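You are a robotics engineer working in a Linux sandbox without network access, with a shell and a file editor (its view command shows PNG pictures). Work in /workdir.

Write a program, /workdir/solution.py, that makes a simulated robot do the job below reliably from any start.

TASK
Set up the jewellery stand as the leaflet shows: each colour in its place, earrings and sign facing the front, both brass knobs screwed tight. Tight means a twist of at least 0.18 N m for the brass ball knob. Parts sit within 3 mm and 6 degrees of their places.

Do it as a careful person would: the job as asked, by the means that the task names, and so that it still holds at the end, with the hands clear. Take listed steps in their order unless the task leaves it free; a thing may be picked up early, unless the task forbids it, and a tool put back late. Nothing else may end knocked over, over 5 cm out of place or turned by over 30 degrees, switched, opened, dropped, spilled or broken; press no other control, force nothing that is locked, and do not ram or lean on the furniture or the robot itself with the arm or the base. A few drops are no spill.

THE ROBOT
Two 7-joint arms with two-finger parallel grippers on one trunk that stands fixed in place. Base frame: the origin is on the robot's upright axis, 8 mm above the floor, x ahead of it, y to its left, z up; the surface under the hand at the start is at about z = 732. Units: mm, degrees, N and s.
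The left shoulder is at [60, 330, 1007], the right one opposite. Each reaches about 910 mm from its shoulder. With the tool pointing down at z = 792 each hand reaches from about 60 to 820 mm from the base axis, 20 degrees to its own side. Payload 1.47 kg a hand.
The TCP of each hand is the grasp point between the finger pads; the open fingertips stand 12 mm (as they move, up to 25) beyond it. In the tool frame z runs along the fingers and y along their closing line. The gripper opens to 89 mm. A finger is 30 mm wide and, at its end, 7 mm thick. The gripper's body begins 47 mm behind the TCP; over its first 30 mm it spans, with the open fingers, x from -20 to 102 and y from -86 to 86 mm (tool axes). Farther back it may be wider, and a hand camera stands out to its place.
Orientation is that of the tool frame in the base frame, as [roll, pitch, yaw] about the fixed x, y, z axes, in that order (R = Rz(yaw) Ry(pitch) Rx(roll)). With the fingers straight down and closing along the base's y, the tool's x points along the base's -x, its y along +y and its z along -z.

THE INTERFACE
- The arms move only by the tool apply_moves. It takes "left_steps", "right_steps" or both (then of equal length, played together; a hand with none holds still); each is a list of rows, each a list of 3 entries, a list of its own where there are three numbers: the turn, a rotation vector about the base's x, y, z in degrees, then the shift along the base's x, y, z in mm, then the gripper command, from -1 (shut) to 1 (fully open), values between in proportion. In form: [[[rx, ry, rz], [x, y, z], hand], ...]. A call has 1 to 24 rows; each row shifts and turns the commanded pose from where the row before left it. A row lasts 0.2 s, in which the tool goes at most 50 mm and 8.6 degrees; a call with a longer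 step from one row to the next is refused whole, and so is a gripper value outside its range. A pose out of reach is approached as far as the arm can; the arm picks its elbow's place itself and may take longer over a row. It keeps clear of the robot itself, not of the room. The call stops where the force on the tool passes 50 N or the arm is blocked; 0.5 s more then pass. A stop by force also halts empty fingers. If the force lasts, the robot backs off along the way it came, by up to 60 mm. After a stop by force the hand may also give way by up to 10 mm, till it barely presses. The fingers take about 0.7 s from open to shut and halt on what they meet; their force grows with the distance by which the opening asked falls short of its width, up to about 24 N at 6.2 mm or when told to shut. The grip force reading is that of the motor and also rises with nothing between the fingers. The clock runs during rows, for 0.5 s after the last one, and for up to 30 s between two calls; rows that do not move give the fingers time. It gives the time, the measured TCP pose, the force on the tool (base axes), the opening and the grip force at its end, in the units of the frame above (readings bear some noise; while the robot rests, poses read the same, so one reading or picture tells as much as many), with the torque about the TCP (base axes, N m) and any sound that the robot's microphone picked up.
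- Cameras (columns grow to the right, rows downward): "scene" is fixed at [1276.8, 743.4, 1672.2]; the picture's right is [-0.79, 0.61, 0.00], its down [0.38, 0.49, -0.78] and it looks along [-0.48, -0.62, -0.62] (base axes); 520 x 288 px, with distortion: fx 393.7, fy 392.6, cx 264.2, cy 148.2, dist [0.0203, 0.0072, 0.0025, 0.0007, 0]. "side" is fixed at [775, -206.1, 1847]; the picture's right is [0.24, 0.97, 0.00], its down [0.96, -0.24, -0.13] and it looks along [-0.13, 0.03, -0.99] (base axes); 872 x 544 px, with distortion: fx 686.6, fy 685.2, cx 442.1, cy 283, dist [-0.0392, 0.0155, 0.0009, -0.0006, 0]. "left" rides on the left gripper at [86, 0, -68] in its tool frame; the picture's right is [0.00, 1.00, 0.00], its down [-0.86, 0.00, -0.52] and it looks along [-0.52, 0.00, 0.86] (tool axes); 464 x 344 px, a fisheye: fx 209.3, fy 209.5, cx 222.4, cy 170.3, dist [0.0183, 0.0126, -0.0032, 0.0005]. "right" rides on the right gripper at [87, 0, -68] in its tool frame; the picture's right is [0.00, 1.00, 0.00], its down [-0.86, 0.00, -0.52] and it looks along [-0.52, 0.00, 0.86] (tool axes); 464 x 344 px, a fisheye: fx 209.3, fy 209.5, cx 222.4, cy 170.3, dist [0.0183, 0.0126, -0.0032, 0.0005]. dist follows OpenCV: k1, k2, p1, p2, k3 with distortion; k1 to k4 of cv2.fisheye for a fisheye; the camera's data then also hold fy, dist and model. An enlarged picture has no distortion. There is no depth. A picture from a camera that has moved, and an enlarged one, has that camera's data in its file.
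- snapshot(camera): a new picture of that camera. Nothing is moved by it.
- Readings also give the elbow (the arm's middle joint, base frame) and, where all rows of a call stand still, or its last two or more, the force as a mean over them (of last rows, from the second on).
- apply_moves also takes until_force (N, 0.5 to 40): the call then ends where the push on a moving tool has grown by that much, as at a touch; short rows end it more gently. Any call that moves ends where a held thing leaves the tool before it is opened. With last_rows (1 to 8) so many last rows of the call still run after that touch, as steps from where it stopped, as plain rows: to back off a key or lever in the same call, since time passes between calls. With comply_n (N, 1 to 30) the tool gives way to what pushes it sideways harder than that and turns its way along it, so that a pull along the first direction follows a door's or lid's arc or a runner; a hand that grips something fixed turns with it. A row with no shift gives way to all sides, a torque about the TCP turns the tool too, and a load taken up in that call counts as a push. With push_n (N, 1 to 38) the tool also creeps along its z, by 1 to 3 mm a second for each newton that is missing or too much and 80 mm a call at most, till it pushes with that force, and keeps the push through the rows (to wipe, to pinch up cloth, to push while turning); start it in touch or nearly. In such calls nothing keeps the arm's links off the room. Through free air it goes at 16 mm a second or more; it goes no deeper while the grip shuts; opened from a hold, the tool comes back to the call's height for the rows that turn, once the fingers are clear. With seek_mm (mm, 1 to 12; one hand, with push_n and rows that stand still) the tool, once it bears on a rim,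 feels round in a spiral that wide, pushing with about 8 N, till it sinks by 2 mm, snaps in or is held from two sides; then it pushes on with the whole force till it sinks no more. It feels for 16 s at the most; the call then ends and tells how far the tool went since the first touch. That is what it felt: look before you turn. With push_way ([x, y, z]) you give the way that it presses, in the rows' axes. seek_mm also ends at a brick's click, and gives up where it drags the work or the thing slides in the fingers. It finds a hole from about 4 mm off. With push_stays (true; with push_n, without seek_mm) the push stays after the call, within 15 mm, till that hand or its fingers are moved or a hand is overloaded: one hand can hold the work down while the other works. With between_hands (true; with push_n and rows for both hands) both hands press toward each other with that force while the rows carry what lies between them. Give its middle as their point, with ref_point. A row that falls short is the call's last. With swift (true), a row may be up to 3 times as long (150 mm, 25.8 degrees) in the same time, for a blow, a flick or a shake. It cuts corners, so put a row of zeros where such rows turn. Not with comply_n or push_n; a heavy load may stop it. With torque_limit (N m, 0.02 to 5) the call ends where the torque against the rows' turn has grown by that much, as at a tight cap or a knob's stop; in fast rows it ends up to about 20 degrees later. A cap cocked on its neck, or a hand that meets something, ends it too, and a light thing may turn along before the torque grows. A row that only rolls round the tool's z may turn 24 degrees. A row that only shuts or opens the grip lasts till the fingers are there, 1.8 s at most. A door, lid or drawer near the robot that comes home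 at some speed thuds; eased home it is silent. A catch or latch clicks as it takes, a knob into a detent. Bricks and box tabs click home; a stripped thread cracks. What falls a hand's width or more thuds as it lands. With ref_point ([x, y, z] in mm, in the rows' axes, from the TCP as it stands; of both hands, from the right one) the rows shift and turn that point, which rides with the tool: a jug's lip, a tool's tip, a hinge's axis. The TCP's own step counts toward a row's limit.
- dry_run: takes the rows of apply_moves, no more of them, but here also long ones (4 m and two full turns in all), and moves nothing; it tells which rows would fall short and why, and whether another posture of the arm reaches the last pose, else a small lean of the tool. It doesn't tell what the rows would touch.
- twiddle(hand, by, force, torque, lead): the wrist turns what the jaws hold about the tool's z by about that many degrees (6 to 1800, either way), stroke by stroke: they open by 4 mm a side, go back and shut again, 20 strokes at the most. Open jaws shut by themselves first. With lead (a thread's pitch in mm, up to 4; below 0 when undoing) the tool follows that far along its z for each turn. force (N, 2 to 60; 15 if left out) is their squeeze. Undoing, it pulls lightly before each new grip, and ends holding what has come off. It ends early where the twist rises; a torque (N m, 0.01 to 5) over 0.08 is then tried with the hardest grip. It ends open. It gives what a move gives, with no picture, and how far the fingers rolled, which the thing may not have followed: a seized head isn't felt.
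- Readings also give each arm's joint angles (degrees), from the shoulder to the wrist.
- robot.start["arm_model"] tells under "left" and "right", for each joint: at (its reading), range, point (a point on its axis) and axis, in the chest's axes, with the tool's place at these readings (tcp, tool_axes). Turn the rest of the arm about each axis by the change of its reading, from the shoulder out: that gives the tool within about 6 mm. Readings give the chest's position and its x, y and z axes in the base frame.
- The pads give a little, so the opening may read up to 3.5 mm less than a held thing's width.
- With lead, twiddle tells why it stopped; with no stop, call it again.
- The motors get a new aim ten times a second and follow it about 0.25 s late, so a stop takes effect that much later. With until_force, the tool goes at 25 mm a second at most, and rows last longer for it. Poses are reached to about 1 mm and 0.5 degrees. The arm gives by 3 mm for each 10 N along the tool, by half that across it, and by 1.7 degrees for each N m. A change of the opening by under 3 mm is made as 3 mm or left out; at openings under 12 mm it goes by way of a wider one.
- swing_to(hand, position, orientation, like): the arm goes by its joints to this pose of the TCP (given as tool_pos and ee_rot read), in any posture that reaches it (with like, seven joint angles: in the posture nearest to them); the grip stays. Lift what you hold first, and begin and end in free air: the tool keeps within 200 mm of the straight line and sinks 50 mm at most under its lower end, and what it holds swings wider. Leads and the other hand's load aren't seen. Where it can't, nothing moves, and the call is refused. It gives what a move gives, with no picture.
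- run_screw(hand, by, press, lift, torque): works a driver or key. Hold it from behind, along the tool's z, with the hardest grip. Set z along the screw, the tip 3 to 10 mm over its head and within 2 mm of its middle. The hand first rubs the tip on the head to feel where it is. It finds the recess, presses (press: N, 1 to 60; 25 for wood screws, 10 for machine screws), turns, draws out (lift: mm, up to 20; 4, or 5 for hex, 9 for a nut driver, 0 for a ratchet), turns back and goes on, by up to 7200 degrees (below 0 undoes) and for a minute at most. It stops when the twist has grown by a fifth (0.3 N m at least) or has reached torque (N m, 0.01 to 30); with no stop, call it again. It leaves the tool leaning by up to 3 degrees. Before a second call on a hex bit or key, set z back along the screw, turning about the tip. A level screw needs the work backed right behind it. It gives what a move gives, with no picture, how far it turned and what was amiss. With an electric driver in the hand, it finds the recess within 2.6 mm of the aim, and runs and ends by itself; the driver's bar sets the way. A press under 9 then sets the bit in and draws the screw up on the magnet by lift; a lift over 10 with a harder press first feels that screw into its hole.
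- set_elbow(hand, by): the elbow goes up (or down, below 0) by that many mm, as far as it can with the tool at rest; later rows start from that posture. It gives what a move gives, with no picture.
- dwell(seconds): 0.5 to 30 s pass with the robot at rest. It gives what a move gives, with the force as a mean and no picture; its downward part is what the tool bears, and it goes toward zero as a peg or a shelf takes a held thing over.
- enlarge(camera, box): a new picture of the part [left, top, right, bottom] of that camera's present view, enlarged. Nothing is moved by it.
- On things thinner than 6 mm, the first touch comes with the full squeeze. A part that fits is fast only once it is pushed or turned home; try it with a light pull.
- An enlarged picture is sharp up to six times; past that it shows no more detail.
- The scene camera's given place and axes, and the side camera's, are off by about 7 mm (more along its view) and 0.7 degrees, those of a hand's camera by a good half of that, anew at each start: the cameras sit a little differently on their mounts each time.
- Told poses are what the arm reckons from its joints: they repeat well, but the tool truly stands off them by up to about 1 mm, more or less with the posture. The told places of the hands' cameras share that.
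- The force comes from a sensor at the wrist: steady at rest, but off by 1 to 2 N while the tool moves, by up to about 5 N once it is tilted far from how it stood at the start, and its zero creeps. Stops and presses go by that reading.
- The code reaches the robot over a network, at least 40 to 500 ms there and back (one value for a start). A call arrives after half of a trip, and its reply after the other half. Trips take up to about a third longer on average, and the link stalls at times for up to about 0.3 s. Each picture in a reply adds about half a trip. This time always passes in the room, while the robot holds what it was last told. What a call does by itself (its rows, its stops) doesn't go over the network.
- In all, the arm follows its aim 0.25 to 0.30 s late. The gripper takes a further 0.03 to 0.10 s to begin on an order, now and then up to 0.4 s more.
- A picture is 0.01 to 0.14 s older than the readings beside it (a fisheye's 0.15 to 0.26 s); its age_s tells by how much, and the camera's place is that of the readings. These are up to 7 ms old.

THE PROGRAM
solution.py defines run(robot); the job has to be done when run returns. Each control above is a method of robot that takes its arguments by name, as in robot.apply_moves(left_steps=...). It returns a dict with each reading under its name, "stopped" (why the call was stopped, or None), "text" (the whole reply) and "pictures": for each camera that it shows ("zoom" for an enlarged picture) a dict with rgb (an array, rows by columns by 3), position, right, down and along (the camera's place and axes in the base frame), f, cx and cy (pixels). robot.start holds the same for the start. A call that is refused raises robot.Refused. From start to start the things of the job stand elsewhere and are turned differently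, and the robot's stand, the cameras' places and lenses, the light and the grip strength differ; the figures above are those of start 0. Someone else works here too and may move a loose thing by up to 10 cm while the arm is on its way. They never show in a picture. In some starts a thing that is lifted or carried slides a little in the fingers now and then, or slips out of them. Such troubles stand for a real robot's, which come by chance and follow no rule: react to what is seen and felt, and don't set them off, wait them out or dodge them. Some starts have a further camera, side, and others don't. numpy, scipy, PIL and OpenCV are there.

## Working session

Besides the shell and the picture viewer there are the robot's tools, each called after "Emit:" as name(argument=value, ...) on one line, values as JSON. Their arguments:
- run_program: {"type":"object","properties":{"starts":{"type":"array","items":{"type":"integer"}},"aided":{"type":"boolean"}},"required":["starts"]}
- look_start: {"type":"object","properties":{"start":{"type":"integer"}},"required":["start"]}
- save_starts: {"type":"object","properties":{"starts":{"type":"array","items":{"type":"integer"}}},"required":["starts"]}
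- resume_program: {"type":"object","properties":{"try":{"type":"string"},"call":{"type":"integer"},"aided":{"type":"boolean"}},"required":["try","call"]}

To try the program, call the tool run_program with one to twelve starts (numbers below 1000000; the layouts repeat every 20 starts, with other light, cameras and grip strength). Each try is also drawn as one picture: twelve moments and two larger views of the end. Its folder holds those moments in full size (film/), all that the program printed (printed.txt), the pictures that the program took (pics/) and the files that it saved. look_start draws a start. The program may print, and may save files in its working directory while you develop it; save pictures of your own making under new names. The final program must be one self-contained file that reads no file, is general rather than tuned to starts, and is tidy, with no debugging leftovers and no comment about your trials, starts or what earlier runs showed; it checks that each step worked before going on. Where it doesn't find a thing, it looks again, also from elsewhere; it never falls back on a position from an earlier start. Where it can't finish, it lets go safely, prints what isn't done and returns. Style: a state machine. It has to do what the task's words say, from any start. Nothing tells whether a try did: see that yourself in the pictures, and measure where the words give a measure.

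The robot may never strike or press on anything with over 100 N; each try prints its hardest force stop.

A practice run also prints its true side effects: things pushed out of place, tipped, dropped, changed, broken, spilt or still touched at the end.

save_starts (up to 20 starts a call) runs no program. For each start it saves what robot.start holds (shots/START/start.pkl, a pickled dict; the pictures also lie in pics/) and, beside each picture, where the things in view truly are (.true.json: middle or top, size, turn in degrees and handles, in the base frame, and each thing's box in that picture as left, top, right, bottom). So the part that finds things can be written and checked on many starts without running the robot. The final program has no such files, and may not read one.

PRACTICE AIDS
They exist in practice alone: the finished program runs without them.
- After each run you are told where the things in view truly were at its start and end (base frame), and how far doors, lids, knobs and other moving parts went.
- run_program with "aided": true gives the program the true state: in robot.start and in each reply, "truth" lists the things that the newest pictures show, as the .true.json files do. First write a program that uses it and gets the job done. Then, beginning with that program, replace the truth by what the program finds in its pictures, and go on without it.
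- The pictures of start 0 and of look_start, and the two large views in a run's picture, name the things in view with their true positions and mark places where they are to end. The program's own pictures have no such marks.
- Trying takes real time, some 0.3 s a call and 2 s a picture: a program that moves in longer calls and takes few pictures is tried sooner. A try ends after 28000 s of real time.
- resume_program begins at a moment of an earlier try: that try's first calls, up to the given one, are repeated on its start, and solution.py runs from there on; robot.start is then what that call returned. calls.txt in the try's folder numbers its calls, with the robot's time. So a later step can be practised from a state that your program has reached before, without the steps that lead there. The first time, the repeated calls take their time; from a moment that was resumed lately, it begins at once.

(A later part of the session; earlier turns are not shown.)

```bash
cd /workdir && cat src/40_arm.py src/45_hand.py
```

```text
# ---------------------------------------------------------------------------
# The arms: where they reach, and how much room they need
# ---------------------------------------------------------------------------

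EASY_POSTURE = np.array([0.0, 30, 0, 100, 0, 60, 0])
LONGEST_STRETCH = 641.0


class Arm:
    """The kinematics of an arm. Its methods take and give whole stacks of postures and poses."""

    def __init__(self, start, side):
        model, chest = start["arm_model"][side], shift(*start["chest position"])
        chest[:3, :3] = np.transpose(start["chest axes"])
        self.at, self.range = np.array(model["at"]), np.array(model["range"])
        self.points, self.axes = apply(chest, model["point"]), unit(model["axis"] @ chest[:3, :3].T)
        self.tool = shift(*apply(chest, model["tcp"]))
        self.tool[:3, :3] = Rotation.from_matrix(chest[:3, :3] @ np.transpose(model["tool_axes"])).as_matrix()
        self.shoulder = self.points[1]
        self.crosses = [np.cross(np.eye(3), axis) for axis in self.axes]

    def forward(self, joints):
        """The tool's poses, and a point and the direction of each joint's axis."""
        angles = np.radians(joints - self.at)[..., None, None]
        rotation, offset, points, axes = np.tile(np.eye(3), (len(joints), 1, 1)), 0, [], []
        for i, cross in enumerate(self.crosses):
            points.append(rotation @ self.points[i] + offset)
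            axes.append(rotation @ self.axes[i])
            step = np.sin(angles[:, i]) * cross + (1 - np.cos(angles[:, i])) * (cross @ cross)
            rotation = rotation + rotation @ step
            offset = points[-1] - rotation @ self.points[i]
        tools = np.tile(np.eye(4), (len(joints), 1, 1))
        tools[:, :3, :3], tools[:, :3, 3] = rotation, offset
        return tools @ self.tool, np.stack(points, 1), np.stack(axes, 1)

    def approach(self, joints, tools, rounds, moving=np.ones(7)):
        """The postures that come nearest to the poses by the least motion, and by how far they miss them."""
        for _ in range(rounds + 1):
            reached, points, axes = self.forward(joints)
            turns = Rotation.from_matrix(tools[:, :3, :3] @ reached[:, :3, :3].transpose(0, 2, 1)).as_rotvec()
            errors = np.c_[(tools - reached)[:, :3, 3] / 1000, turns]
            slopes = np.dstack([np.cross(axes, reached[:, None, :3, 3] - points) / 1000, axes]) * moving[:, None]
            pull = np.linalg.solve(slopes.transpose(0, 2, 1) @ slopes + 2e-5 * np.eye(6), errors[..., None])
            steps = np.degrees(slopes @ pull)[..., 0]
            steps *= np.minimum(1, 25 / np.maximum(np.abs(steps).max(1, keepdims=True), 1e-9))
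            joints = np.clip(joints + steps, self.range[:, 0] + 6, self.range[:, 1] - 6)
            joints[:, 3] = np.minimum(joints[:, 3], 152)
        return joints, norm(errors * [1000, 1000, 1000, 200, 200, 200])

    def postures(self, tools, any_wrist=False):
        """Postures with the elbow up for these poses, and the strain of each: infinite if it is out of reach."""
        tools = np.reshape(tools, (-1, 4, 4))
        joints = np.tile(EASY_POSTURE, (len(tools), 1))
        out = tools[:, :3, 3] - 247 * tools[:, :3, 2] - self.shoulder
        joints[:, 0] = np.degrees(np.arctan2(out[:, 1], out[:, 0])) * np.sign(self.axes[0, 2])
        easy, _, axes = self.forward(joints)
        relative = easy[:, :3, :3].transpose(0, 2, 1) @ tools[:, :3, :3]
        roll = np.arctan2(relative[:, 1, 0] - relative[:, 0, 1], relative[:, 0, 0] + relative[:, 1, 1])
        joints[:, 6] = np.degrees(roll) * np.sign((axes[:, 6] * easy[:, :3, 2]).sum(1))
        joints, missed = self.approach(joints, tools, 9, np.arange(7) != 2)
        stretch = norm(self.forward(joints)[1][:, 4] - self.shoulder)
        strain = ((np.maximum(stretch - 600, 0) / 30) ** 2 + (joints[:, 6] / 130) ** 2 + (joints[:, 4] / 70) ** 4
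                  + (np.maximum(30 - joints[:, 5], 0) / 15) ** 2)
        easy_wrist = (joints[:, 5] > 8) & (np.abs(joints[:, [4, 6]]) < [100, 160]).all(1)
        strain[~easy_wrist] = 10 if any_wrist else np.inf
        return joints, np.where((missed < 0.5) & (stretch < LONGEST_STRETCH), strain, np.inf)

    def follow(self, joints, path):
        """The postures that the arm takes along a path of poses, or None if it cannot keep to it."""
        postures = [np.array([joints], float)]
        for tool in path:
            posture, missed = self.approach(postures[-1], tool[None], 2)
            if missed[0] > 1.5:
                return None
            postures.append(posture)
        return np.vstack(postures[1:])

    def balls(self, joints):
        """The middles of balls that cover the arm down to the gripper, for each posture, and their radii."""
        tools, points, axes = self.forward(np.reshape(joints, (-1, 7)))
        shoulder, upper, elbow, wrist = points[:, 1:5].transpose(1, 0, 2)
        back = unit(axes[:, 4] * ((elbow - wrist) * axes[:, 4]).sum(1, keepdims=True))
        elbow_out, wrist_out = (axes[:, i] * np.sign(self.shoulder[1]) for i in (3, 5))
        sag = 4 * unit(elbow - wrist - 342 * back)
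        flange, crown = (tools[:, :3, 3] - behind * tools[:, :3, 2] for behind in (170, 290))
        links = [(shoulder, upper, 48, 12), (elbow - 30 * elbow_out, elbow + 80 * elbow_out, 46, 6),
                 (elbow + 55 * elbow_out, wrist + 200 * back + sag, 42, 9),
                 (elbow + 80 * elbow_out, wrist + 260 * back + 75 * elbow_out, 44, 5),
                 (wrist + 260 * back + sag, wrist + 130 * back + sag, 44, 7), (wrist + 110 * back + sag, wrist, 42, 6),
                 (wrist + 130 * back + 25 * wrist_out, wrist + 30 * back + 70 * wrist_out, 40, 6),
                 (wrist - 20 * wrist_out, wrist + 72 * wrist_out, 41, 5), (crown, flange, 46, 6),
                 (wrist, flange, 44, 5)]
        middles = np.concatenate([np.linspace(a, b, count, axis=1) for a, b, _, count in links], axis=1)
        return middles, np.concatenate([np.full(count, radius) for *_, radius, count in links])
# ---------------------------------------------------------------------------
# The hands: moving, gripping and looking
# ---------------------------------------------------------------------------

ROWS_PER_CALL, SETTLING_ROWS = 24, 3
HIGH = 1130.0


class Setback(Exception):
    """A step has not worked out; the job goes on from a fresh look."""


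def pointing_down(point, azimuth, lean=0.0):
    """A tool pose with the camera's side toward the azimuth, and the fingers leaning that way."""
    return shift(*point) @ turn(azimuth * Z) @ turn(-lean * Y) @ turn(180 * X)


def straight(start, end, step=30.0):
    """The poses on a straight line, without the first, at most step mm apart."""
    count = int(max(norm(end[:3, 3] - start[:3, 3]) / step, norm(turn_between(start, end)) / 6)) + 1
    return [blend(start, end, share) for share in np.arange(1, count + 1) / count]


class Link:
    """The robot, with its latest readings."""

    def __init__(self, robot):
        self.robot, self.readings = robot, dict(robot.start)

    def call(self, name, **arguments):
        try:
            reply = getattr(self.robot, name)(**arguments)
        except self.robot.Refused as refusal:
            raise Setback(f"{name} was refused: {refusal}") from refusal
        self.readings.update(reply)
        return reply


class Hand:
    def __init__(self, link, scene, side):
        self.link, self.scene, self.side, self.sign = link, scene, side, 1 if side == "left" else -1
        self.arm, self.camera = Arm(link.readings, side), None
        shot = link.readings["pictures"].get(side) or link.call("snapshot", camera=side)["pictures"][side]
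        self.camera = Camera(shot, self.tool)
        self.rest = pointing_down([400, 600 * self.sign, HIGH - 60], 30 * self.sign, 5)
        self.other = None
        self.aim, self.command = self.tool, 1.0
        self.held, self.grip, self.width = None, None, 0.0

    def reading(self, name):
        return np.array(self.link.readings[f"{self.side}_{name}"], float)

    @property
    def tool(self):
        pose = shift(*self.reading("tool_pos") + (self.camera.bias if self.camera else 0))
        pose[:3, :3] = Rotation.from_euler("xyz", self.reading("ee_rot"), degrees=True).as_matrix()
        return pose

    @property
    def opening(self):
        return float(np.clip(self.reading("grip_width"), 0, OPEN))

    @property
    def weight(self):
        return -self.reading("force")[2]

    def call(self, name, **arguments):
        reply = self.link.call(name, **arguments)
        if self.held:
            self.held.pose = self.tool @ self.grip
        if name not in ("snapshot", "enlarge"):
            self.aim = self.tool
        return reply

    def move(self, path, **options):
        """Go through a list of poses, one in each row. Returns why the robot stopped short, or None."""
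        rows = [[turn_between(a, b).tolist(), (b - a)[:3, 3].tolist(), self.command]
                for a, b in zip([self.aim, *path], path)]
        for first in range(0, len(rows), ROWS_PER_CALL):
            steps = {f"{self.side}_steps": rows[first:first + ROWS_PER_CALL]}
            stopped = self.call("apply_moves", **steps, **options)["stopped"]
            if self.held and (self.opening < 0.4 * self.width or "left the tool" in (stopped or "")):
                lost, self.held = self.held, None
                lost.pose = shift(z=-self.scene.gap_below(lost.shape, lost.pose)) @ lost.pose
                raise Setback(f"the {lost} has slipped out of the fingers")
            if stopped:
                return stopped
        if "push_n" not in options and norm((path[-1] - self.tool)[:3, 3]) < 2:
            self.aim = blend(path[-1], self.tool, 0.5)  # The joints stick a little, so a reading is only half believed.
        return None

    def go(self, path):
        """Move through free air."""
        stopped = self.move(path)
        if stopped:
            raise Setback(f"the {self.side} arm was stopped: {stopped}")

    def lower_to(self, tool):
        """Come straight down to a pose, feeling for anything in the way. Returns the height that is left."""
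        top = max(0, (self.aim - tool)[2, 3])
        heights = [z for z in (*range(302, 13, -8), 8, 4, 1.5, 0, 0) if z <= top]
        self.move(straight(self.aim, shift(z=heights[0]) @ tool) + [shift(z=z) @ tool for z in heights[1:]], until_force=5)
        return (self.tool - tool)[2, 3]

    def descend(self, tool):
        if self.lower_to(tool) > 2:
            raise Setback("the fingers have met something on their way down")

    def twist(self, axis_point):
        """The torque (N m) with which the fingers turn something clockwise about an upright axis."""
        return self.reading("wrist_torque")[2] + np.cross(self.tool[:3, 3] - axis_point, self.reading("force"))[2] / 1000

    def press(self, depth, force):
        """Sink by about a depth until the tool bears down with a force, giving way to the sides."""
        self.move([self.aim] * min(ROWS_PER_CALL, int(8 + depth / 2.5)), push_n=force, push_way=[0, 0, -1], comply_n=1)

    def slide(self, path, force):
        """Go along a level path while bearing down with a force."""
        self.move(path, push_n=force, push_way=[0, 0, -1])

    def rise(self, height):
        start = self.aim
        self.go([shift(z=min(z, height)) @ start for z in (2, 6, *np.arange(14, height + 12 * SETTLING_ROWS, 12))])

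    def open(self, width):
        """Bring the fingers to an opening; whatever they hold is let go."""
        command = float(np.clip(2 * width / OPEN - 1, -1, 1))
        if abs(command - self.command) > 0.02:
            self.command, self.held = command, None
            self.go([self.aim] * 2)

    def shut(self, width):
        """Shut the fingers. Returns whether they have met something of about that width."""
        self.open(0)
        return max(0.3 * width, width - 4) < self.opening < width + 4

    def pinch(self, part, width):
        """Take hold of a part. Returns whether that has worked."""
        if self.shut(width):
            grip = inverse(self.tool) @ part.pose
            self.held, self.width = part, self.opening
            self.grip = shift(y=-apply(grip, part.shape.middle * Z)[1]) @ grip
        return self.held is not None

    def regrip(self, picture):
        """Measure how the held part sits in the fingers. Returns whether it has slid."""
        part, tool, solids = self.held, self.tool, self.scene.solids(self.held)

        def fitted(tilt, reach, spreads):
            def pose_of(values):
                return tool @ shift(*values[:3]) @ turn(values[3:] + tilt * Y, 15 * Z) @ self.grip

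            return pose_of(adjust([(picture, part.shape, pose_of, solids)], spreads, reach))

        def evidence(pose):
            """Only edges that run across the picture speak for a slide, and a long slide needs more of them."""
            matches, normals = edge_matches(picture, part.shape, pose, solids)
            way = norm(apply(pose, part.shape.cloud) - apply(snug, part.shape.cloud)).max()
            belief = np.interp(way, [0, 1.5, 30], [1, 0.75, 0.35])
            return belief * matches.sum() / max(len(matches), 1) * (matches @ normals[:, 1] ** 2)

        snug = fitted(0, 2.5, [0.3, 0.3, 0.3, 1, 0.15, 1])
        slid = [fitted(tilt, reach, [6, 1, 6, 1, 8, 1]) for tilt in both_ways((8, 16, 26)) for reach in (4, 10)]
        pose = max([snug, *slid], key=evidence)
        moved = norm(apply(pose, part.shape.middle) - part.middle) > 3 or angle(pose[:3, 2], part.pose[:3, 2]) > 4
        part.pose, self.grip = pose, inverse(tool) @ pose
        return moved

    def withdraw(self):
        """Set down whatever the hand holds, let go, and rise clear."""
        if self.held:
            self.lower_to(shift(z=-max(0, self.scene.gap_below(self.held.shape, self.held.pose))) @ self.aim)
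        if self.command < -0.9 and self.opening > 1:
            self.open(self.opening + 12)
        self.held = None
        if self.room(self.tool, self.opening) < 10:
            self.rise(HOVER)

    def room(self, tool, opening):
        """The gap between the scene and the hand, with what it holds, at a pose."""
        gap = self.scene.room(hand_shape(round(opening)), tool, self.held)
        return min(gap, self.scene.room(self.held.shape, tool @ self.grip, self.held)) if self.held else gap

    def sweep_room(self, tool, *openings):
        """The same, at its least, while the fingers go from one opening to another."""
        return min(self.room(tool, opening) for opening in np.linspace(*openings, 5))

    def hover(self, tool, opening):
        """Set the fingers, where they can sweep nothing along, and go to above a pose."""
        height = next(z for z in itertools.count(0, 15) if self.sweep_room(shift(z=z) @ self.tool, self.opening, opening) > 3)
        if height:
            self.rise(height)
        self.open(opening)
        self.travel(shift(z=HOVER) @ tool)

    def passable(self, path, caution):
        """Whether the arm can follow a path and keeps clear of the scene, the more so the greater the caution."""
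        postures = self.arm.follow(self.reading("joint angles"), path)
        if postures is None:
            return False
        middles, radii = self.arm.balls(np.vstack([self.reading("joint angles"), postures]))
        gaps = self.scene.room_for_balls(middles, radii, self.held)
        if gaps.min() < min(5.0, gaps[0] - 1):
            return False
        poses = [self.tool, *path]
        ends = [(pose[:3, 3], self.room(pose, self.opening)) for pose in (poses[0], poses[-1])]
        for pose in (pose for a, b in zip(poses, path) for pose in straight(a, b, 14.0)):
            needed = min(9 * caution, *(gap - 1 + 0.15 * caution ** 2 * norm(pose[:3, 3] - end) for end, gap in ends))
            if self.room(pose, self.opening) < needed:
                return False
        return True

    def routes(self, goal):
        """Paths to a pose, the lowest first: up, across as the joints go, and down. The wrist may turn early or late."""
        start = self.tool
        if norm((goal - start)[:3, 3]) < 80 and norm(turn_between(start, goal)) < 25:
            yield straight(start, goal)
        levels = min(start[2, 3], goal[2, 3]) + np.array([0, 20, 45, 75, 110, 150, 200, 260, 330])
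        for lead, level in itertools.product((0, 0.7, -0.7), levels):
            tops = []
            for end in (start, goal):
                inward = unit((self.arm.shoulder - end[:3, 3]) * [1, 1, 0])
                options = [shift(*(by * inward + max(0, level - end[2, 3]) * Z)) @ end for by in (0, 10, 25, 50, 100, 170)]
                postures, strains = self.arm.postures(options)
                tops.append(postures[np.argmax(strains < np.inf)])
            halfway = tops[0] + (tops[1] - tops[0]) * (1 + lead * np.sign(np.arange(7) - 3.5)) / 2
            across = self.arm.forward(np.r_[np.linspace(tops[0], halfway, 120), np.linspace(halfway, tops[1], 120)])[0]
            length = np.cumsum([max(norm((b - a)[:3, 3]) / (32 if self.held else 42), norm(turn_between(a, b)) / 6.5)
                                for a, b in zip(across, across[1:])])
            steps = np.flatnonzero(np.diff(np.floor(length), prepend=0))
            yield straight(start, across[0]) + list(across[steps]) + [across[-1]] + straight(across[-1], goal)

    def try_travel(self, goal):
        """Go to a pose if there is a clear path to it. Returns whether there was one."""
        if goal is not self.rest:
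            self.other.park()
        for _ in range(2):
            for caution, path in itertools.product((1.0, 0.3), self.routes(goal)):
                if self.passable(path, caution):
                    self.go(path + [goal] * SETTLING_ROWS)
                    return True
            self.call("set_elbow", hand=self.side, by=150)
        return False

    def travel(self, goal):
        if not self.try_travel(goal):
            raise Setback(f"the {self.side} arm finds no clear way")

    def park(self):
        if norm((self.rest - self.tool)[:3, 3]) > 30:
            self.travel(self.rest)

    def unfold(self):
        """From any posture: rise above everything on the table, and swing to the place of rest."""
        self.move(straight(self.tool, shift(z=max(0, HIGH - self.tool[2, 3])) @ self.tool))
        above = shift(z=HIGH - self.rest[2, 3]) @ self.rest
        self.call("swing_to", hand=self.side, position=above[:3, 3].tolist(),
                  orientation=Rotation.from_matrix(above[:3, :3]).as_euler("xyz", degrees=True).tolist(),
                  like=self.arm.postures(above)[0][0].tolist())

    def snapshot(self):
        return Picture(self.call("snapshot", camera=self.side)["pictures"][self.side], self.camera, self.opening)

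    def zoom(self, point, radius):
        """An enlarged picture of what lies within a radius of a point."""
        wide, seen = self.camera.wide, apply(inverse(self.tool @ self.camera.mount), point)
        half = np.clip(wide.shot["f"] * np.arctan(radius / norm(seen)), 24, 0.4 * wide.size.min())
        middle = np.clip(wide.lens(seen), half, wide.size - half)
        reply = self.call("enlarge", camera=self.side, box=[*(middle - half).tolist(), *(middle + half).tolist()])
        return Picture(reply["pictures"]["zoom"], self.camera, self.opening)

    def viewpoints(self, point, distance, earlier, part):
        """Poses from which the camera sees a point from another side than the earlier pictures, the best first."""
        azimuth = heading(point - self.arm.shoulder)
        sides = np.array([turn(bearing * Z)[:3, :3] @ turn(slant * Y)[:3, 2]
                          for slant in (8, 20, 32, 45) for bearing in range(0, 360, 30)])
        targets = point + np.vstack([circle(8, 6, 6), [[0, 0, 6]]])
        tools, costs = [], []
        for side in sides:
            eye = point + distance * side
            hidden = np.any([shape.hides(apply(inverse(pose), targets), apply(inverse(pose), eye))
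                             for shape, pose in self.scene.solids(part)], axis=0).mean()
            cost = (8 * hidden + abs(angle(side, Z) - 24) / 15
                    + sum(max(0, 32 - angle(side, picture.eye - point)) / 5 for picture in earlier))
            for twist, lean in itertools.product((-70, -35, 0, 35, 70), (0, 15, 30, 45)):
                tool = pointing_down(eye, azimuth + twist, lean) @ shift(*-self.camera.mount[:3, 3])
                off_centre = angle((tool @ self.camera.mount)[:3, :3] @ [0, -0.15, 1], -side)
                if off_centre < 24:
                    tools.append(tool)
                    costs.append(cost + (off_centre / 18) ** 2 + norm(turn_between(self.tool, tool)) / 150)
        postures, strains = self.arm.postures(tools)
        costs = np.where(self.scene.room_for_balls(*self.arm.balls(postures)) > 25, costs + strains, np.inf)
        for index in np.argsort(costs)[:np.isfinite(costs).sum()]:
            if tools[index][2, 3] > self.scene.table + 90 and self.sweep_room(tools[index], 0, OPEN) >= 12:
                yield tools[index]
```

```bash
cd /workdir && cat src/30_pictures.py; cat dev.py dbg.py
```

```text
# ---------------------------------------------------------------------------
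# Pictures, and fitting shapes to their edges
# ---------------------------------------------------------------------------


def told_pose(shot):
    pose = shift(*shot["position"])
    pose[:3, :3] = Rotation.from_matrix(np.c_[shot["right"], shot["down"], shot["along"]]).as_matrix()
    return pose


class Camera:
    """A hand camera: its place on the tool as told and as measured, its arm's bias, its colour cast and its lens."""

    def __init__(self, shot, tool):
        self.told = inverse(tool) @ told_pose(shot)
        self.mount, self.bias = self.told.copy(), np.zeros(3)
        self.gains = np.ones(3, np.float32)
        self.wide = Picture(shot, self)


class Picture:
    """A picture of a hand camera. Blockers are the (shape, pose) pairs of whatever may stand in its view."""

    def __init__(self, shot, camera, opening=OPEN):
        self.camera, self.opening, self.aim = camera, opening, np.eye(4)
        self.told_tool = told_pose(shot) @ inverse(camera.told)
        self.develop(shot)

    def develop(self, shot):
        self.shot, self.tints = shot, {}
        self.rgb = cv2.GaussianBlur(np.asarray(shot["rgb"], np.float32), (0, 0), 0.7)
        self.size = np.array(self.rgb.shape[1::-1])
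        self.slopes = [cv2.Sobel(self.rgb, -1, dx, 1 - dx, scale=1 / 8) for dx in (1, 0)]
        lit = (self.rgb.min(2) > 8) & (self.rgb.max(2) < 250)
        self.grain = max(0.3, float(np.median(norm(self.slopes[0])[lit])) if lit.any() else 0)

    @property
    def tool(self):
        return shift(*self.camera.bias) @ self.told_tool

    @property
    def pose(self):
        return self.tool @ self.camera.mount @ self.aim

    @property
    def eye(self):
        return self.pose[:3, 3]

    def lens(self, points):
        """Pixels of points given in the camera's frame."""
        shot = self.shot
        if shot.get("model") == "fisheye":
            off_axis = np.maximum(norm(points[..., :2]), 1e-9)
            theta = np.arctan2(off_axis, points[..., 2])
            scale = theta * np.polyval([*shot["dist"][::-1], 1], np.minimum(theta, 1.6) ** 2) / off_axis
        else:
            scale = 1 / np.maximum(points[..., 2], 1.0)
        return points[..., :2] * scale[..., None] * [shot["f"], shot.get("fy", shot["f"])] + [shot["cx"], shot["cy"]]

    def project(self, points):
        return self.lens(apply(inverse(self.pose), points))

    def covers(self, pixels, border=3):
        inside = ((pixels >= border) & (pixels <= self.size - 1 - border)).all(-1)
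        if self.shot.get("model") == "fisheye":
            inside &= norm(pixels - [self.shot["cx"], self.shot["cy"]]) < 1.08 * self.shot["f"]
        return inside

    def ray(self, pixel):
        shot = self.shot
        flat = (np.asarray(pixel, float) - [shot["cx"], shot["cy"]]) / [shot["f"], shot.get("fy", shot["f"])]
        if shot.get("model") == "fisheye":
            theta = np.linspace(0, 1.5, 200)
            bent = theta * np.polyval([*shot["dist"][::-1], 1], theta ** 2)
            flat = unit(flat) * np.tan(np.interp(norm(flat), bent, theta))[..., None]
        return unit(np.insert(flat, 2, 1, axis=-1)) @ self.pose[:3, :3].T

    def at_height(self, ray, z):
        return self.eye + ray * (z - self.eye[2]) / min(ray[2], -0.05)

    def scale(self, point):
        """Pixels for each mm at a point."""
        across = unit(np.cross(point - self.eye, self.pose[:3, 1]))
        return max(0.05, float(norm(self.project(point + across) - self.project(point))))

    def free(self, points, blockers):
        """Which of the points are in the picture and hidden by nothing."""
        seen = self.covers(self.project(points))
        if not seen.any():
            return seen
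        eye, middle = self.eye, points.mean(0)
        spread, line = norm(points - middle).max(), unit(middle - eye)
        for grown, group in ((1.0, [(hand_shape(round(self.opening), False), self.tool)]), (-0.5, blockers)):
            for shape, pose in group:
                if norm(np.cross(apply(pose, shape.middle) - eye, line)) < 1.3 * spread + shape.radius:
                    back = inverse(pose)
                    seen[seen] = ~shape.hides(apply(back, points[seen]), apply(back, eye), grown)
        return seen

    def outline(self, shape, pose, blockers):
        """The visible edge points of a shape: in its own frame, as pixels, and their normals."""
        to_camera = inverse(self.pose) @ pose
        eye = inverse(to_camera)[:3, 3]
        points, tangents = shape.edges(eye)
        seen = ~shape.hides(points, eye, -0.12) & (np.abs((unit(points - eye) * tangents).sum(1)) < 0.97)
        points, tangents = points[seen], tangents[seen]
        if blockers is None:
            seen = self.covers(self.lens(apply(to_camera, points)))
        else:
            seen = self.free(apply(pose, points), blockers)
        points, tangents = points[seen], tangents[seen]
        pixels = self.lens(apply(to_camera, points))
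        along = unit(self.lens(apply(to_camera, points + 0.1 * tangents)) - pixels)
        return points, pixels, along[:, ::-1] * [1, -1]

    def silhouette(self, shape, pose, border):
        """A mask of the pixels that a shape covers, and the pixel at the mask's upper left corner."""
        pieces = [self.project(apply(pose, corners)) for corners in shape.corners]
        corner = np.floor(np.clip(np.vstack(pieces).min(0), -self.size, self.size)).astype(int) - border
        size = np.clip(np.vstack(pieces).max(0), corner, 2 * self.size).astype(int) + border + 2 - corner
        mask = np.zeros(size[::-1], np.uint8)
        for pixels in pieces:
            cv2.fillConvexPoly(mask, cv2.convexHull(np.int32(8 * np.clip(pixels - corner, -1e4, 1e4))), 1, shift=3)
        return mask, corner

    def tint(self, colour):
        """How well each pixel matches a colour (0 to 1)."""
        if colour not in self.tints:
            hue, saturation, value = cv2.split(cv2.cvtColor(self.rgb * self.camera.gains, cv2.COLOR_RGB2HSV))
            saturation = saturation * np.clip((254 - self.rgb.min(2)) / 20, 0, 1)
            wanted, tolerance, least, most = COLOURS[colour]
            match = np.clip(2.5 - 2 * np.abs((hue - wanted + 180) % 360 - 180) / tolerance, 0, 1)
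            match *= np.clip(0.5 + np.minimum(saturation - least, most - saturation) / 0.07, 0, 1)
            if colour == "black":
                match *= np.clip(2.5 - 4 * value / np.median(value), 0, 1)
            self.tints[colour] = match.astype(np.float32)
        return self.tints[colour]

    def from_above(self, middle, half, cell):
        """The picture redrawn on the level plane round a point, with pixels of cell mm."""
        result, count = copy.copy(self), int(half / cell)
        looking_down = shift(*self.eye) @ turn(180 * X)
        result.aim = inverse(self.pose) @ looking_down
        x, y, height = apply(inverse(looking_down), middle) / cell
        rows, columns = cell * np.mgrid[-count:count + 1, -count:count + 1]
        points = middle + np.dstack([columns, -rows, 0 * rows])
        smooth = cv2.GaussianBlur(np.float32(self.shot["rgb"]), (0, 0), max(0.1, 0.35 * cell * self.scale(middle)))
        result.develop({"rgb": sample(smooth, self.project(points)), "f": height, "cx": count - x, "cy": count - y})
        coarse = points[::4, ::4]
        seen = np.float32(self.free(coarse.reshape(-1, 3), [])).reshape(coarse.shape[:2])
        return result, cv2.erode(cv2.resize(seen, tuple(result.size)), np.ones((5, 5)))

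    def edges_near(self, pixels, normals, reach):
        """Offsets along the normals at which the picture has edges, and how clear each is (0 to 1)."""
        steps = np.arange(-np.ceil(reach) - 1, np.ceil(reach) + 2)
        spots = pixels[:, None] + steps[None, :, None] * normals[:, None]
        slope_u, slope_v, colour = (sample(image, spots) for image in (*self.slopes, self.rgb))
        nu, nv = normals[:, 0, None, None], normals[:, 1, None, None]
        across, along = norm(slope_u * nu + slope_v * nv), norm(slope_v * nu - slope_u * nv)
        before, here, after = across[:, :-2], across[:, 1:-1], across[:, 2:]
        peak = (here >= before) & (here > after) & (here > 2.5 * self.grain) & (here > 1.7 * along[:, 1:-1])
        offsets = steps[1:-1] + np.clip(0.5 * (before - after) / np.minimum(before + after - 2 * here, -1e-6), -1, 1)
        faint = 2.5 * self.grain + 0.012 * norm(colour[:, 1:-1])
        return offsets, peak * here / (here + faint)


def sample(image, pixels):
    return cv2.remap(image, np.clip(pixels, -1e4, 1e4).astype(np.float32), None, cv2.INTER_LINEAR,
                     borderMode=cv2.BORDER_REPLICATE)


def adjust(sights, spreads, reach):
    """Find the parameters that lay shapes on the edges in pictures.

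    Each sight is (picture, shape, pose as a function of the parameters, blockers). The parameters
    start at zero and are believed to lie within their spreads; edges are sought within reach mm.
    """
    spreads = np.asarray(spreads, float)
    values = np.zeros(len(spreads))
    nudges = 0.01 * np.eye(len(spreads))
    for width in [w for w in (16, 10, 6, 4, 2.5, 1.6, 1.0, 0.6) if w <= reach] + [0.4]:
        matches = []
        for picture, shape, pose_of, blockers in sights:
            pose = pose_of(values)
            points, pixels, normals = picture.outline(shape, pose, blockers)
            if len(points):
                span = max(1.5, width * picture.scale(apply(pose, points.mean(0))))
                offsets, clear = picture.edges_near(pixels, normals, min(span, 60))
                matches.append((picture, pose_of, points, pixels, normals, span, offsets, clear))
        for narrowing in (0.6, 0.45, 0.35):
            matrix, vector = np.diag(spreads ** -2), -values * spreads ** -2
            for picture, pose_of, points, pixels, normals, span, offsets, clear in matches:
                to_camera = inverse(picture.pose)
                poses = np.array([to_camera @ pose_of(v) for v in (values, *(values + nudges))])
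                seen = picture.lens(points @ poses[:, :3, :3].transpose(0, 2, 1) + poses[:, None, :3, 3])
                moved = ((seen - pixels) * normals).sum(2)
                gaps = offsets - moved[0][:, None]
                trust = clear * np.exp(-0.5 * (gaps / (narrowing * span)) ** 2)
                best = np.arange(len(points)), trust.argmax(1)
                slopes = (moved[1:] - moved[0]) / 0.01
                weighted = slopes * trust[best] / max(1.0, 0.5 * span) ** 2
                matrix += weighted @ slopes.T
                vector += weighted @ gaps[best]
            values += np.linalg.solve(matrix, vector)
    return values


def edge_matches(picture, shape, pose, blockers, slack=0.3):
    """How well the picture bears out each visible edge point of a shape (0 to 1), and the edge's normal there."""
    points, pixels, normals = picture.outline(shape, pose, blockers)
    if not len(points):
        return np.zeros(0), normals
    span = max(0.8, slack * picture.scale(apply(pose, points.mean(0))))
    offsets, clear = picture.edges_near(pixels, normals, 2.5 * span)
    return (np.minimum(1.4 * clear, 1) * np.exp(-0.5 * (offsets / span) ** 2)).max(1), normals


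def edge_support(picture, shape, pose, blockers, slack=0.3):
    """How well the picture's edges bear out a pose (0 to 1), and on how many points that rests."""
    matches = edge_matches(picture, shape, pose, blockers, slack)[0]
    return float(matches.sum() / max(len(matches), 1)), len(matches)


def fit(pictures, shape, pose, blockers, reach=4.0, rise=3.0, tilt=0.01, spin=10.0):
    """Refine a pose. Rise, tilt and spin tell how far its height and its angles may be off."""
    middle = apply(pose, shape.middle)

    def pose_of(values):
        return shift(*values[:3]) @ turn(values[3:], middle) @ pose

    sights = [(picture, shape, pose_of, blockers) for picture in pictures]
    return pose_of(adjust(sights, [2 * reach, 2 * reach, rise, tilt, tilt, spin], reach))


def likeness(picture, shape, colour, pose, blockers):
    """How well a picture shows a thing at a pose (0 to 1), and how much the picture can tell about it."""
    support, count = edge_support(picture, shape, pose, blockers, 0.4)
    mask, corner = picture.silhouette(shape, pose, 1)
    pixels = np.argwhere(mask)[::max(1, int(mask.sum()) // 150), ::-1] + corner
    if count < 8 or not len(pixels):
        return 0.0, 0.0
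    back, middle = inverse(pose), apply(pose, shape.middle)
    depths = norm(middle - picture.eye) + np.linspace(-1, 1, 15) * shape.radius
    along = picture.eye + picture.ray(pixels)[:, None] * depths[:, None]
    inside = np.maximum(shape.distance(apply(back, along).reshape(-1, 3)), 0).reshape(len(pixels), -1)
    seen = picture.free(along[np.arange(len(pixels)), inside.argmin(1)] + 1.5 * Z, blockers)
    if not seen.any():
        return 0.0, 0.0
    where = tuple(pixels[seen, ::-1].T)
    glare = picture.rgb[where].min(1) > 225
    score = support * min(1.0, 0.2 + 1.5 * np.maximum(picture.tint(colour)[where], 0.4 * glare).mean())
    trim = apply(pose, shape.trim[~shape.hides(shape.trim, apply(back, picture.eye), -0.12)])
    body = cv2.convexHull(np.float32(picture.project(apply(pose, shape.corners[0]))))
    trim = [pixel for pixel in picture.project(trim[picture.free(trim, blockers)])
            if cv2.pointPolygonTest(body, tuple(pixel), True) > 2]
    if trim:
        score *= 1.12 - 0.24 * sample(picture.tint(colour), np.array([trim])).mean()
    return score, seen.mean() * min(3.0, picture.scale(middle))


class Finder:
    """Slides the outlines of shapes over a picture that has been redrawn from above."""

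    BINS, PAD = 12, 140

    def __init__(self, picture, middle, half, cell, blockers=()):
        self.view, self.seen = picture.from_above(middle, half, cell)
        for shape, pose in blockers:
            mask, corner = self.view.silhouette(shape, pose, 0)
            self.seen *= 1 - cv2.warpAffine(mask, np.c_[np.eye(2), corner], self.seen.shape)
        (slope_u, slope_v), layers = self.view.slopes, []
        faint = 2.5 * self.view.grain + 0.02 * norm(self.view.rgb)
        for phase in np.arange(self.BINS) * np.pi / self.BINS:
            cosine, sine = np.float32([np.cos(phase), np.sin(phase)])
            across, along = norm(slope_u * cosine + slope_v * sine), norm(slope_v * cosine - slope_u * sine)
            clear = cv2.GaussianBlur((across > 2.8 * along) * across ** 2 / (across ** 2 + faint ** 2), (0, 0), 0.6)
            layers.append(np.pad(np.float32(clear * self.seen), self.PAD))
        self.edges = np.array(layers)
        self.edges -= cv2.blur(self.edges.mean(0), (15, 15))
        self.cell, self.tints = cell, {}

    def tint(self, colour):
        if colour not in self.tints:
            self.tints[colour] = np.pad(self.view.tint(colour) * self.seen, self.PAD)
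        return self.tints[colour]

    def spots(self, colour, apart, most):
        """The pixels round which there is most of a colour together with edges."""
        weight = cv2.GaussianBlur(self.tint(colour) * self.edges.max(0), (0, 0), 0.4 * apart / self.cell)
        weight, found = weight[self.PAD:-self.PAD, self.PAD:-self.PAD].copy(), []
        while len(found) < most and weight.max() > 0.02:
            found.append(np.unravel_index(weight.argmax(), weight.shape)[::-1])
            cv2.circle(weight, found[-1], int(apart / self.cell), 0, -1)
        return found

    def slide(self, shape, colour, pose, reach, blockers=None):
        """The best match within reach mm of a pose, and the line of sight on which the shape's middle then lies."""
        _, pixels, normals = self.view.outline(shape, pose, blockers)
        span, rim = int(reach / self.cell), max(2, int(4 / self.cell))
        mask, corner = self.view.silhouette(shape, pose, rim)
        left, top = corner + self.PAD - span
        patch = self.tint(colour)[max(top, 0):top + len(mask) + 2 * span, max(left, 0):left + mask.shape[1] + 2 * span]
        if len(pixels) < 8 or patch.shape != (len(mask) + 2 * span, mask.shape[1] + 2 * span):
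            return 0.0, -Z
        bins = np.round(np.arctan2(normals[:, 1], normals[:, 0]) * self.BINS / np.pi).astype(int) % self.BINS
        scores = np.zeros((2 * span + 1,) * 2, np.float32)
        for layer, (u, v) in zip(bins, np.round(pixels).astype(int) + self.PAD):
            scores += self.edges[layer, v - span:v + span + 1, u - span:u + span + 1]
        around = cv2.dilate(mask, np.ones((2 * rim + 1,) * 2)) - mask
        kernel = np.float32(mask / max(1, mask.sum()) - 0.5 * around / max(1, around.sum()))
        scores = scores / len(pixels) + 0.5 * cv2.matchTemplate(patch, kernel, cv2.TM_CCORR)
        moved = np.array(np.unravel_index(scores.argmax(), scores.shape)[::-1]) - span
        return float(scores.max()), self.view.ray(self.view.project(apply(pose, shape.middle)) + moved)
from tools import *
import time,sys,os
np.set_printoptions(precision=2,suppress=True,linewidth=170)
def load(g,upto=99):
    for f in sorted(glob.glob('/workdir/src/*.py')):
        if int(os.path.basename(f)[:2])<=upto: exec(compile(open(f).read(),f,'exec'),g)
def draw(pic,items,z=1,col=(0,0,255)):
    im=cv2.resize(np.ascontiguousarray(pic.shot['rgb'][:,:,::-1]),None,fx=z,fy=z,interpolation=cv2.INTER_CUBIC)
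    for it in items:
        _,px,_=pic.outline(it[0],it[1],it[2] if len(it)>2 else [])
        for u,v in np.round((px+.5)*z-.5).astype(int): im[v:v+1+(z>1.5),u:u+1+(z>1.5)]=col
    return im
def toolpose(r,h):
    T=np.eye(4);T[:3,:3]=Rot.from_euler('xyz',r[h+'_ee_rot'],degrees=True).as_matrix();T[:3,3]=r[h+'_tool_pos'];return T
def offline(g,run,name='s.pkl'):
    s=int(run.split('start')[1].split('/')[0]);S=pickle.load(open(f'{run}/{name}','rb'));sc=g['Scene']();sc.table=S['table']
    for k,t in sc.fixed.items(): t.pose=S['fixed'][k]
    for t,p in zip(sc.parts,S['parts']): t.pose=p
    st=S.get('start') or pickle.load(open(f'shots/{s}/start.pkl','rb'))
    cams={h:g['Camera'](st['pictures'][h],toolpose(st,h)) for h in('left','right')}
    for c,m in zip(cams.values(),S['cams']): c.mount,c.gains=m
    return sc,cams,lambda n,h,w=88.9:g['Picture'](loadpic(glob.glob(f'{run}/pics/{n:03d}*.png')[0]),cams[h],w)
def jobat(g,run,n):
    class Un(pickle.Unpickler):
        def persistent_load(self,k): return g[k]
    f=[f for f in sorted(glob.glob(f'/workdir/runs/{run}/j*.pkl')) if int(f[-8:-4])>=n][0]
    job,state,pics=Un(open(f,'rb')).load();cam={h.side:h.camera for h in job.hands}
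    return job,{k:g['Picture'](shot,cam[side],w) for k,side,w,shot in pics}
def d(a,b): return np.r_[(b-a)[:3,3],Rot.from_matrix(b[:3,:3]@a[:3,:3].T).as_rotvec(degrees=True)]
import pickle,time,os,sys
np.set_printoptions(precision=1,suppress=True,linewidth=200)
LOG=open('log.txt','w');CALLS=[0];PICS=[];OLD={}
def log(*a): print(*a,file=LOG,flush=True)
def d(a,b): return np.r_[(b-a)[:3,3],turn_between(a,b)]
_call=Link.call
def call(self,name,**k):
    CALLS[0]+=1;r=_call(self,name,**k)
    snd=[l for l in r['text'].split('\n') if l.lower().startswith(('sound','heard','micro'))]
    if r.get('stopped') or snd: log('   call',CALLS[0],name,r.get('stopped'),snd)
    return r
Link.call=call
def keep(f):
    def g(self,*a):
        p=f(self,*a);p.n=CALLS[0];p.side=self.side;PICS.append(p);return p
    return g
Hand.zoom=keep(Hand.zoom);Hand.snapshot=keep(Hand.snapshot)
_fit=fit
def fit(pictures,shape,pose,blockers,*a,**k):
    r=_fit(pictures,shape,pose,blockers,*a,**k);who=sys._getframe(1).f_code.co_name
    if who.startswith('on_') or who in('anchor','true_place'):
        nm=[n for n,s in SHAPES.items() if s is shape][0];m=shift(*shape.middle)
        fr=_fit(pictures,shape,r,blockers,1.6,5,3,3)
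        log('   fit',who,nm,d(pose@m,r@m),'sup',np.array([100*edge_support(p,shape,r,blockers)[0] for p in pictures]).round(),'free',d(r@m,fr@m))
    return r
_find_in=Scene.find_in
def find_in(self,t,pics,seat):
    s,p=_find_in(self,t,pics,seat)
    if sys._getframe(1).f_code.co_name.startswith('on_'): log('   fit find_in',t,'%.2f'%s,None if p is None else d(seat,p))
    return s,p
Scene.find_in=find_in
ONLY=None
_survey=Job.on_survey
def on_survey(self):
    r=_survey(self)
    if ONLY: self.steps=[s for s in self.steps if s.kind in ONLY]
    return r
Job.on_survey=on_survey
_regrip=Hand.regrip
def regrip(self,p):
    old=self.grip;r=_regrip(self,p);m=shift(*self.held.shape.middle)
    log('   regrip',r,d(old@m,self.grip@m),'sup %.2f'%edge_support(p,self.held.shape,self.held.pose,self.scene.solids(self.held))[0]);return r
Hand.regrip=regrip
_press=Hand.press
def press(self,*a):
    t=self.tool;_press(self,*a);log('   press',d(t,self.tool)[:3],self.reading('force'))
Hand.press=press
def save(job,state):
    sc=job.scene;pics=[]
    for p in PICS:
        im=np.ascontiguousarray(p.shot['rgb'][:,:,::-1])
        for t in sc.known():
            _,px,_=p.outline(t.shape,t.pose,sc.solids(t))
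            for u,v in np.round(px).astype(int): im[v,u]=(0,0,255) if t.colour not in('red','pink') else (255,255,0)
        cv2.imwrite('o%04d_%s.png'%(p.n,job.last),im)
        pics.append((p.n,p.side,p.opening,p.shot))
    PICS.clear();OLD.setdefault(CALLS[0],[]).extend(pics);pics=OLD[CALLS[0]];[OLD.pop(k) for k in list(OLD) if k!=CALLS[0]];link=job.hands[0].link;keepers=link.robot,link.readings;link.robot=None;link.readings={k:v for k,v in link.readings.items() if k not in('pictures','text')}
    with open('j%04d.pkl'%CALLS[0],'wb') as f: Pk(f).dump((job,state.name if state else None,pics))
    link.robot,link.readings=keepers
class Pk(pickle.Pickler):
    def reducer_override(self,o):
        if isinstance(o,Picture): return object.__new__,(Picture,),{k:v for k,v in o.__dict__.items() if not(isinstance(v,np.ndarray) and v.nbytes>1e5) and k not in('tints','slopes')}
        return NotImplemented
    def persistent_id(self,o): return o.__name__ if isinstance(o,type) and globals().get(o.__name__) is o else None
class Un(pickle.Unpickler):
    def persistent_load(self,n): return globals()[n]
class Stop(Exception): pass
def traced(name):
    f=getattr(Job,name)
    def g(self):
        self.last=name[3:]+'_'+self.step.kind+('X' if self.step.keep_off else str(self.step.index));t0=time.process_time();old=self.part.pose if self.part else None
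        if STOP(self,name[3:]): raise Stop()
        try: r=f(self)
        except Setback as e: log(CALLS[0],self.last,'SETBACK',e);save(self,State.RECOVER);raise
        x='';h=self.hand;p=self.part
        if name=='on_survey': x=[self.scene.table,self.scene.plinth.middle]+[np.r_[d(h.camera.told,h.camera.mount),h.camera.bias] for h in self.hands]+[str(p) for p in self.scene.parts if p.pose is None]
        if name=='on_locate': x=str(p),p.middle,'tilt %.0f'%angle(p.pose[:3,2],Z),'' if old is None else d(old,p.pose)[:3]
        if name=='on_plan' and r==State.APPROACH: m=self.move;x=m.hand.side,'cost %.1f'%m.cost,m.manner.name,'goal' if m.put.station.goal else m.put.station.pose[:3,3],'lean %.0f/%.0f tilt %.0f'%(angle(self.tool_for_pick()[:3,2],-Z),angle((m.put.station.pose@m.put.variant@m.grasp.pose)[:3,2],-Z),tilt_of(m.put.station.pose@m.put.variant)),m.pick.opening,m.put.opening
        if name=='on_nudge': x=h.side,'lean %.0f'%angle(h.tool[:3,2],-Z),'from %.1f'%apply(inverse(self.place(self.step))@old,2*p.shape.middle*Z)[0],'balance %.1f'%self.step.balance,'w',h.opening
        if name=='on_mount': x=h.side,len(self.stroke),'lean %.0f'%angle(self.stroke[0][:3,2],-Z)
        if name=='on_tighten': x=r.name,self.turned
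        if name in('on_grasp','on_carry'): x=h.opening,h.reading('grasp_force'),h.reading('force')
        if name=='on_seat': x=r.name,d(self.tool_over(self.target,0),h.tool),h.reading('force')
        if name=='on_verify': x=self.step.done,apply(inverse(self.place(self.step)),p.middle)-p.shape.middle,turn_between(np.eye(4),inverse(self.place(self.step))@p.pose),'lean %.1f'%lean_in(p,self.place(self.step)),[(t['name'][:4],t['tilt']) for t in h.link.readings.get('truth',[]) if 'card' in t['name']]
        if name not in('on_choose','on_release','on_screw','on_approach','on_carry','on_align') or r==State.CARRY: log(CALLS[0],self.last,*x,'%.0fs'%(time.process_time()-t0))
        save(self,r);return r
    setattr(Job,name,g)
STOP=lambda job,name:False
RESUME=None
def AFTER(job): pass
def run(robot):
    for n in dir(Job):
        if n.startswith('on_'): traced(n)
    t0=time.time()
    if RESUME:
        job,state,_=Un(open('/workdir/runs/%s/j%04d.pkl'%RESUME,'rb')).load();state=State[state];CALLS[0]=RESUME[1]
        link=job.hands[0].link;link.robot,link.readings=robot,dict(robot.start)
    else: job,state=Job(robot),State.SURVEY
    try: job.run(state)
    except Stop: AFTER(job)
    T=job.hands[0].link.readings.get('truth')
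    if T: print('tilts',' '.join('%s%d'%(t['name'].split()[-1][:2],t.get('tilt',0)) for t in T if t.get('tilt',0)>0))
    import resource;print('real %.0f s, cpu %.0f s, %d MB'%(time.time()-t0,time.process_time(),resource.getrusage(0).ru_maxrss/1024))
```

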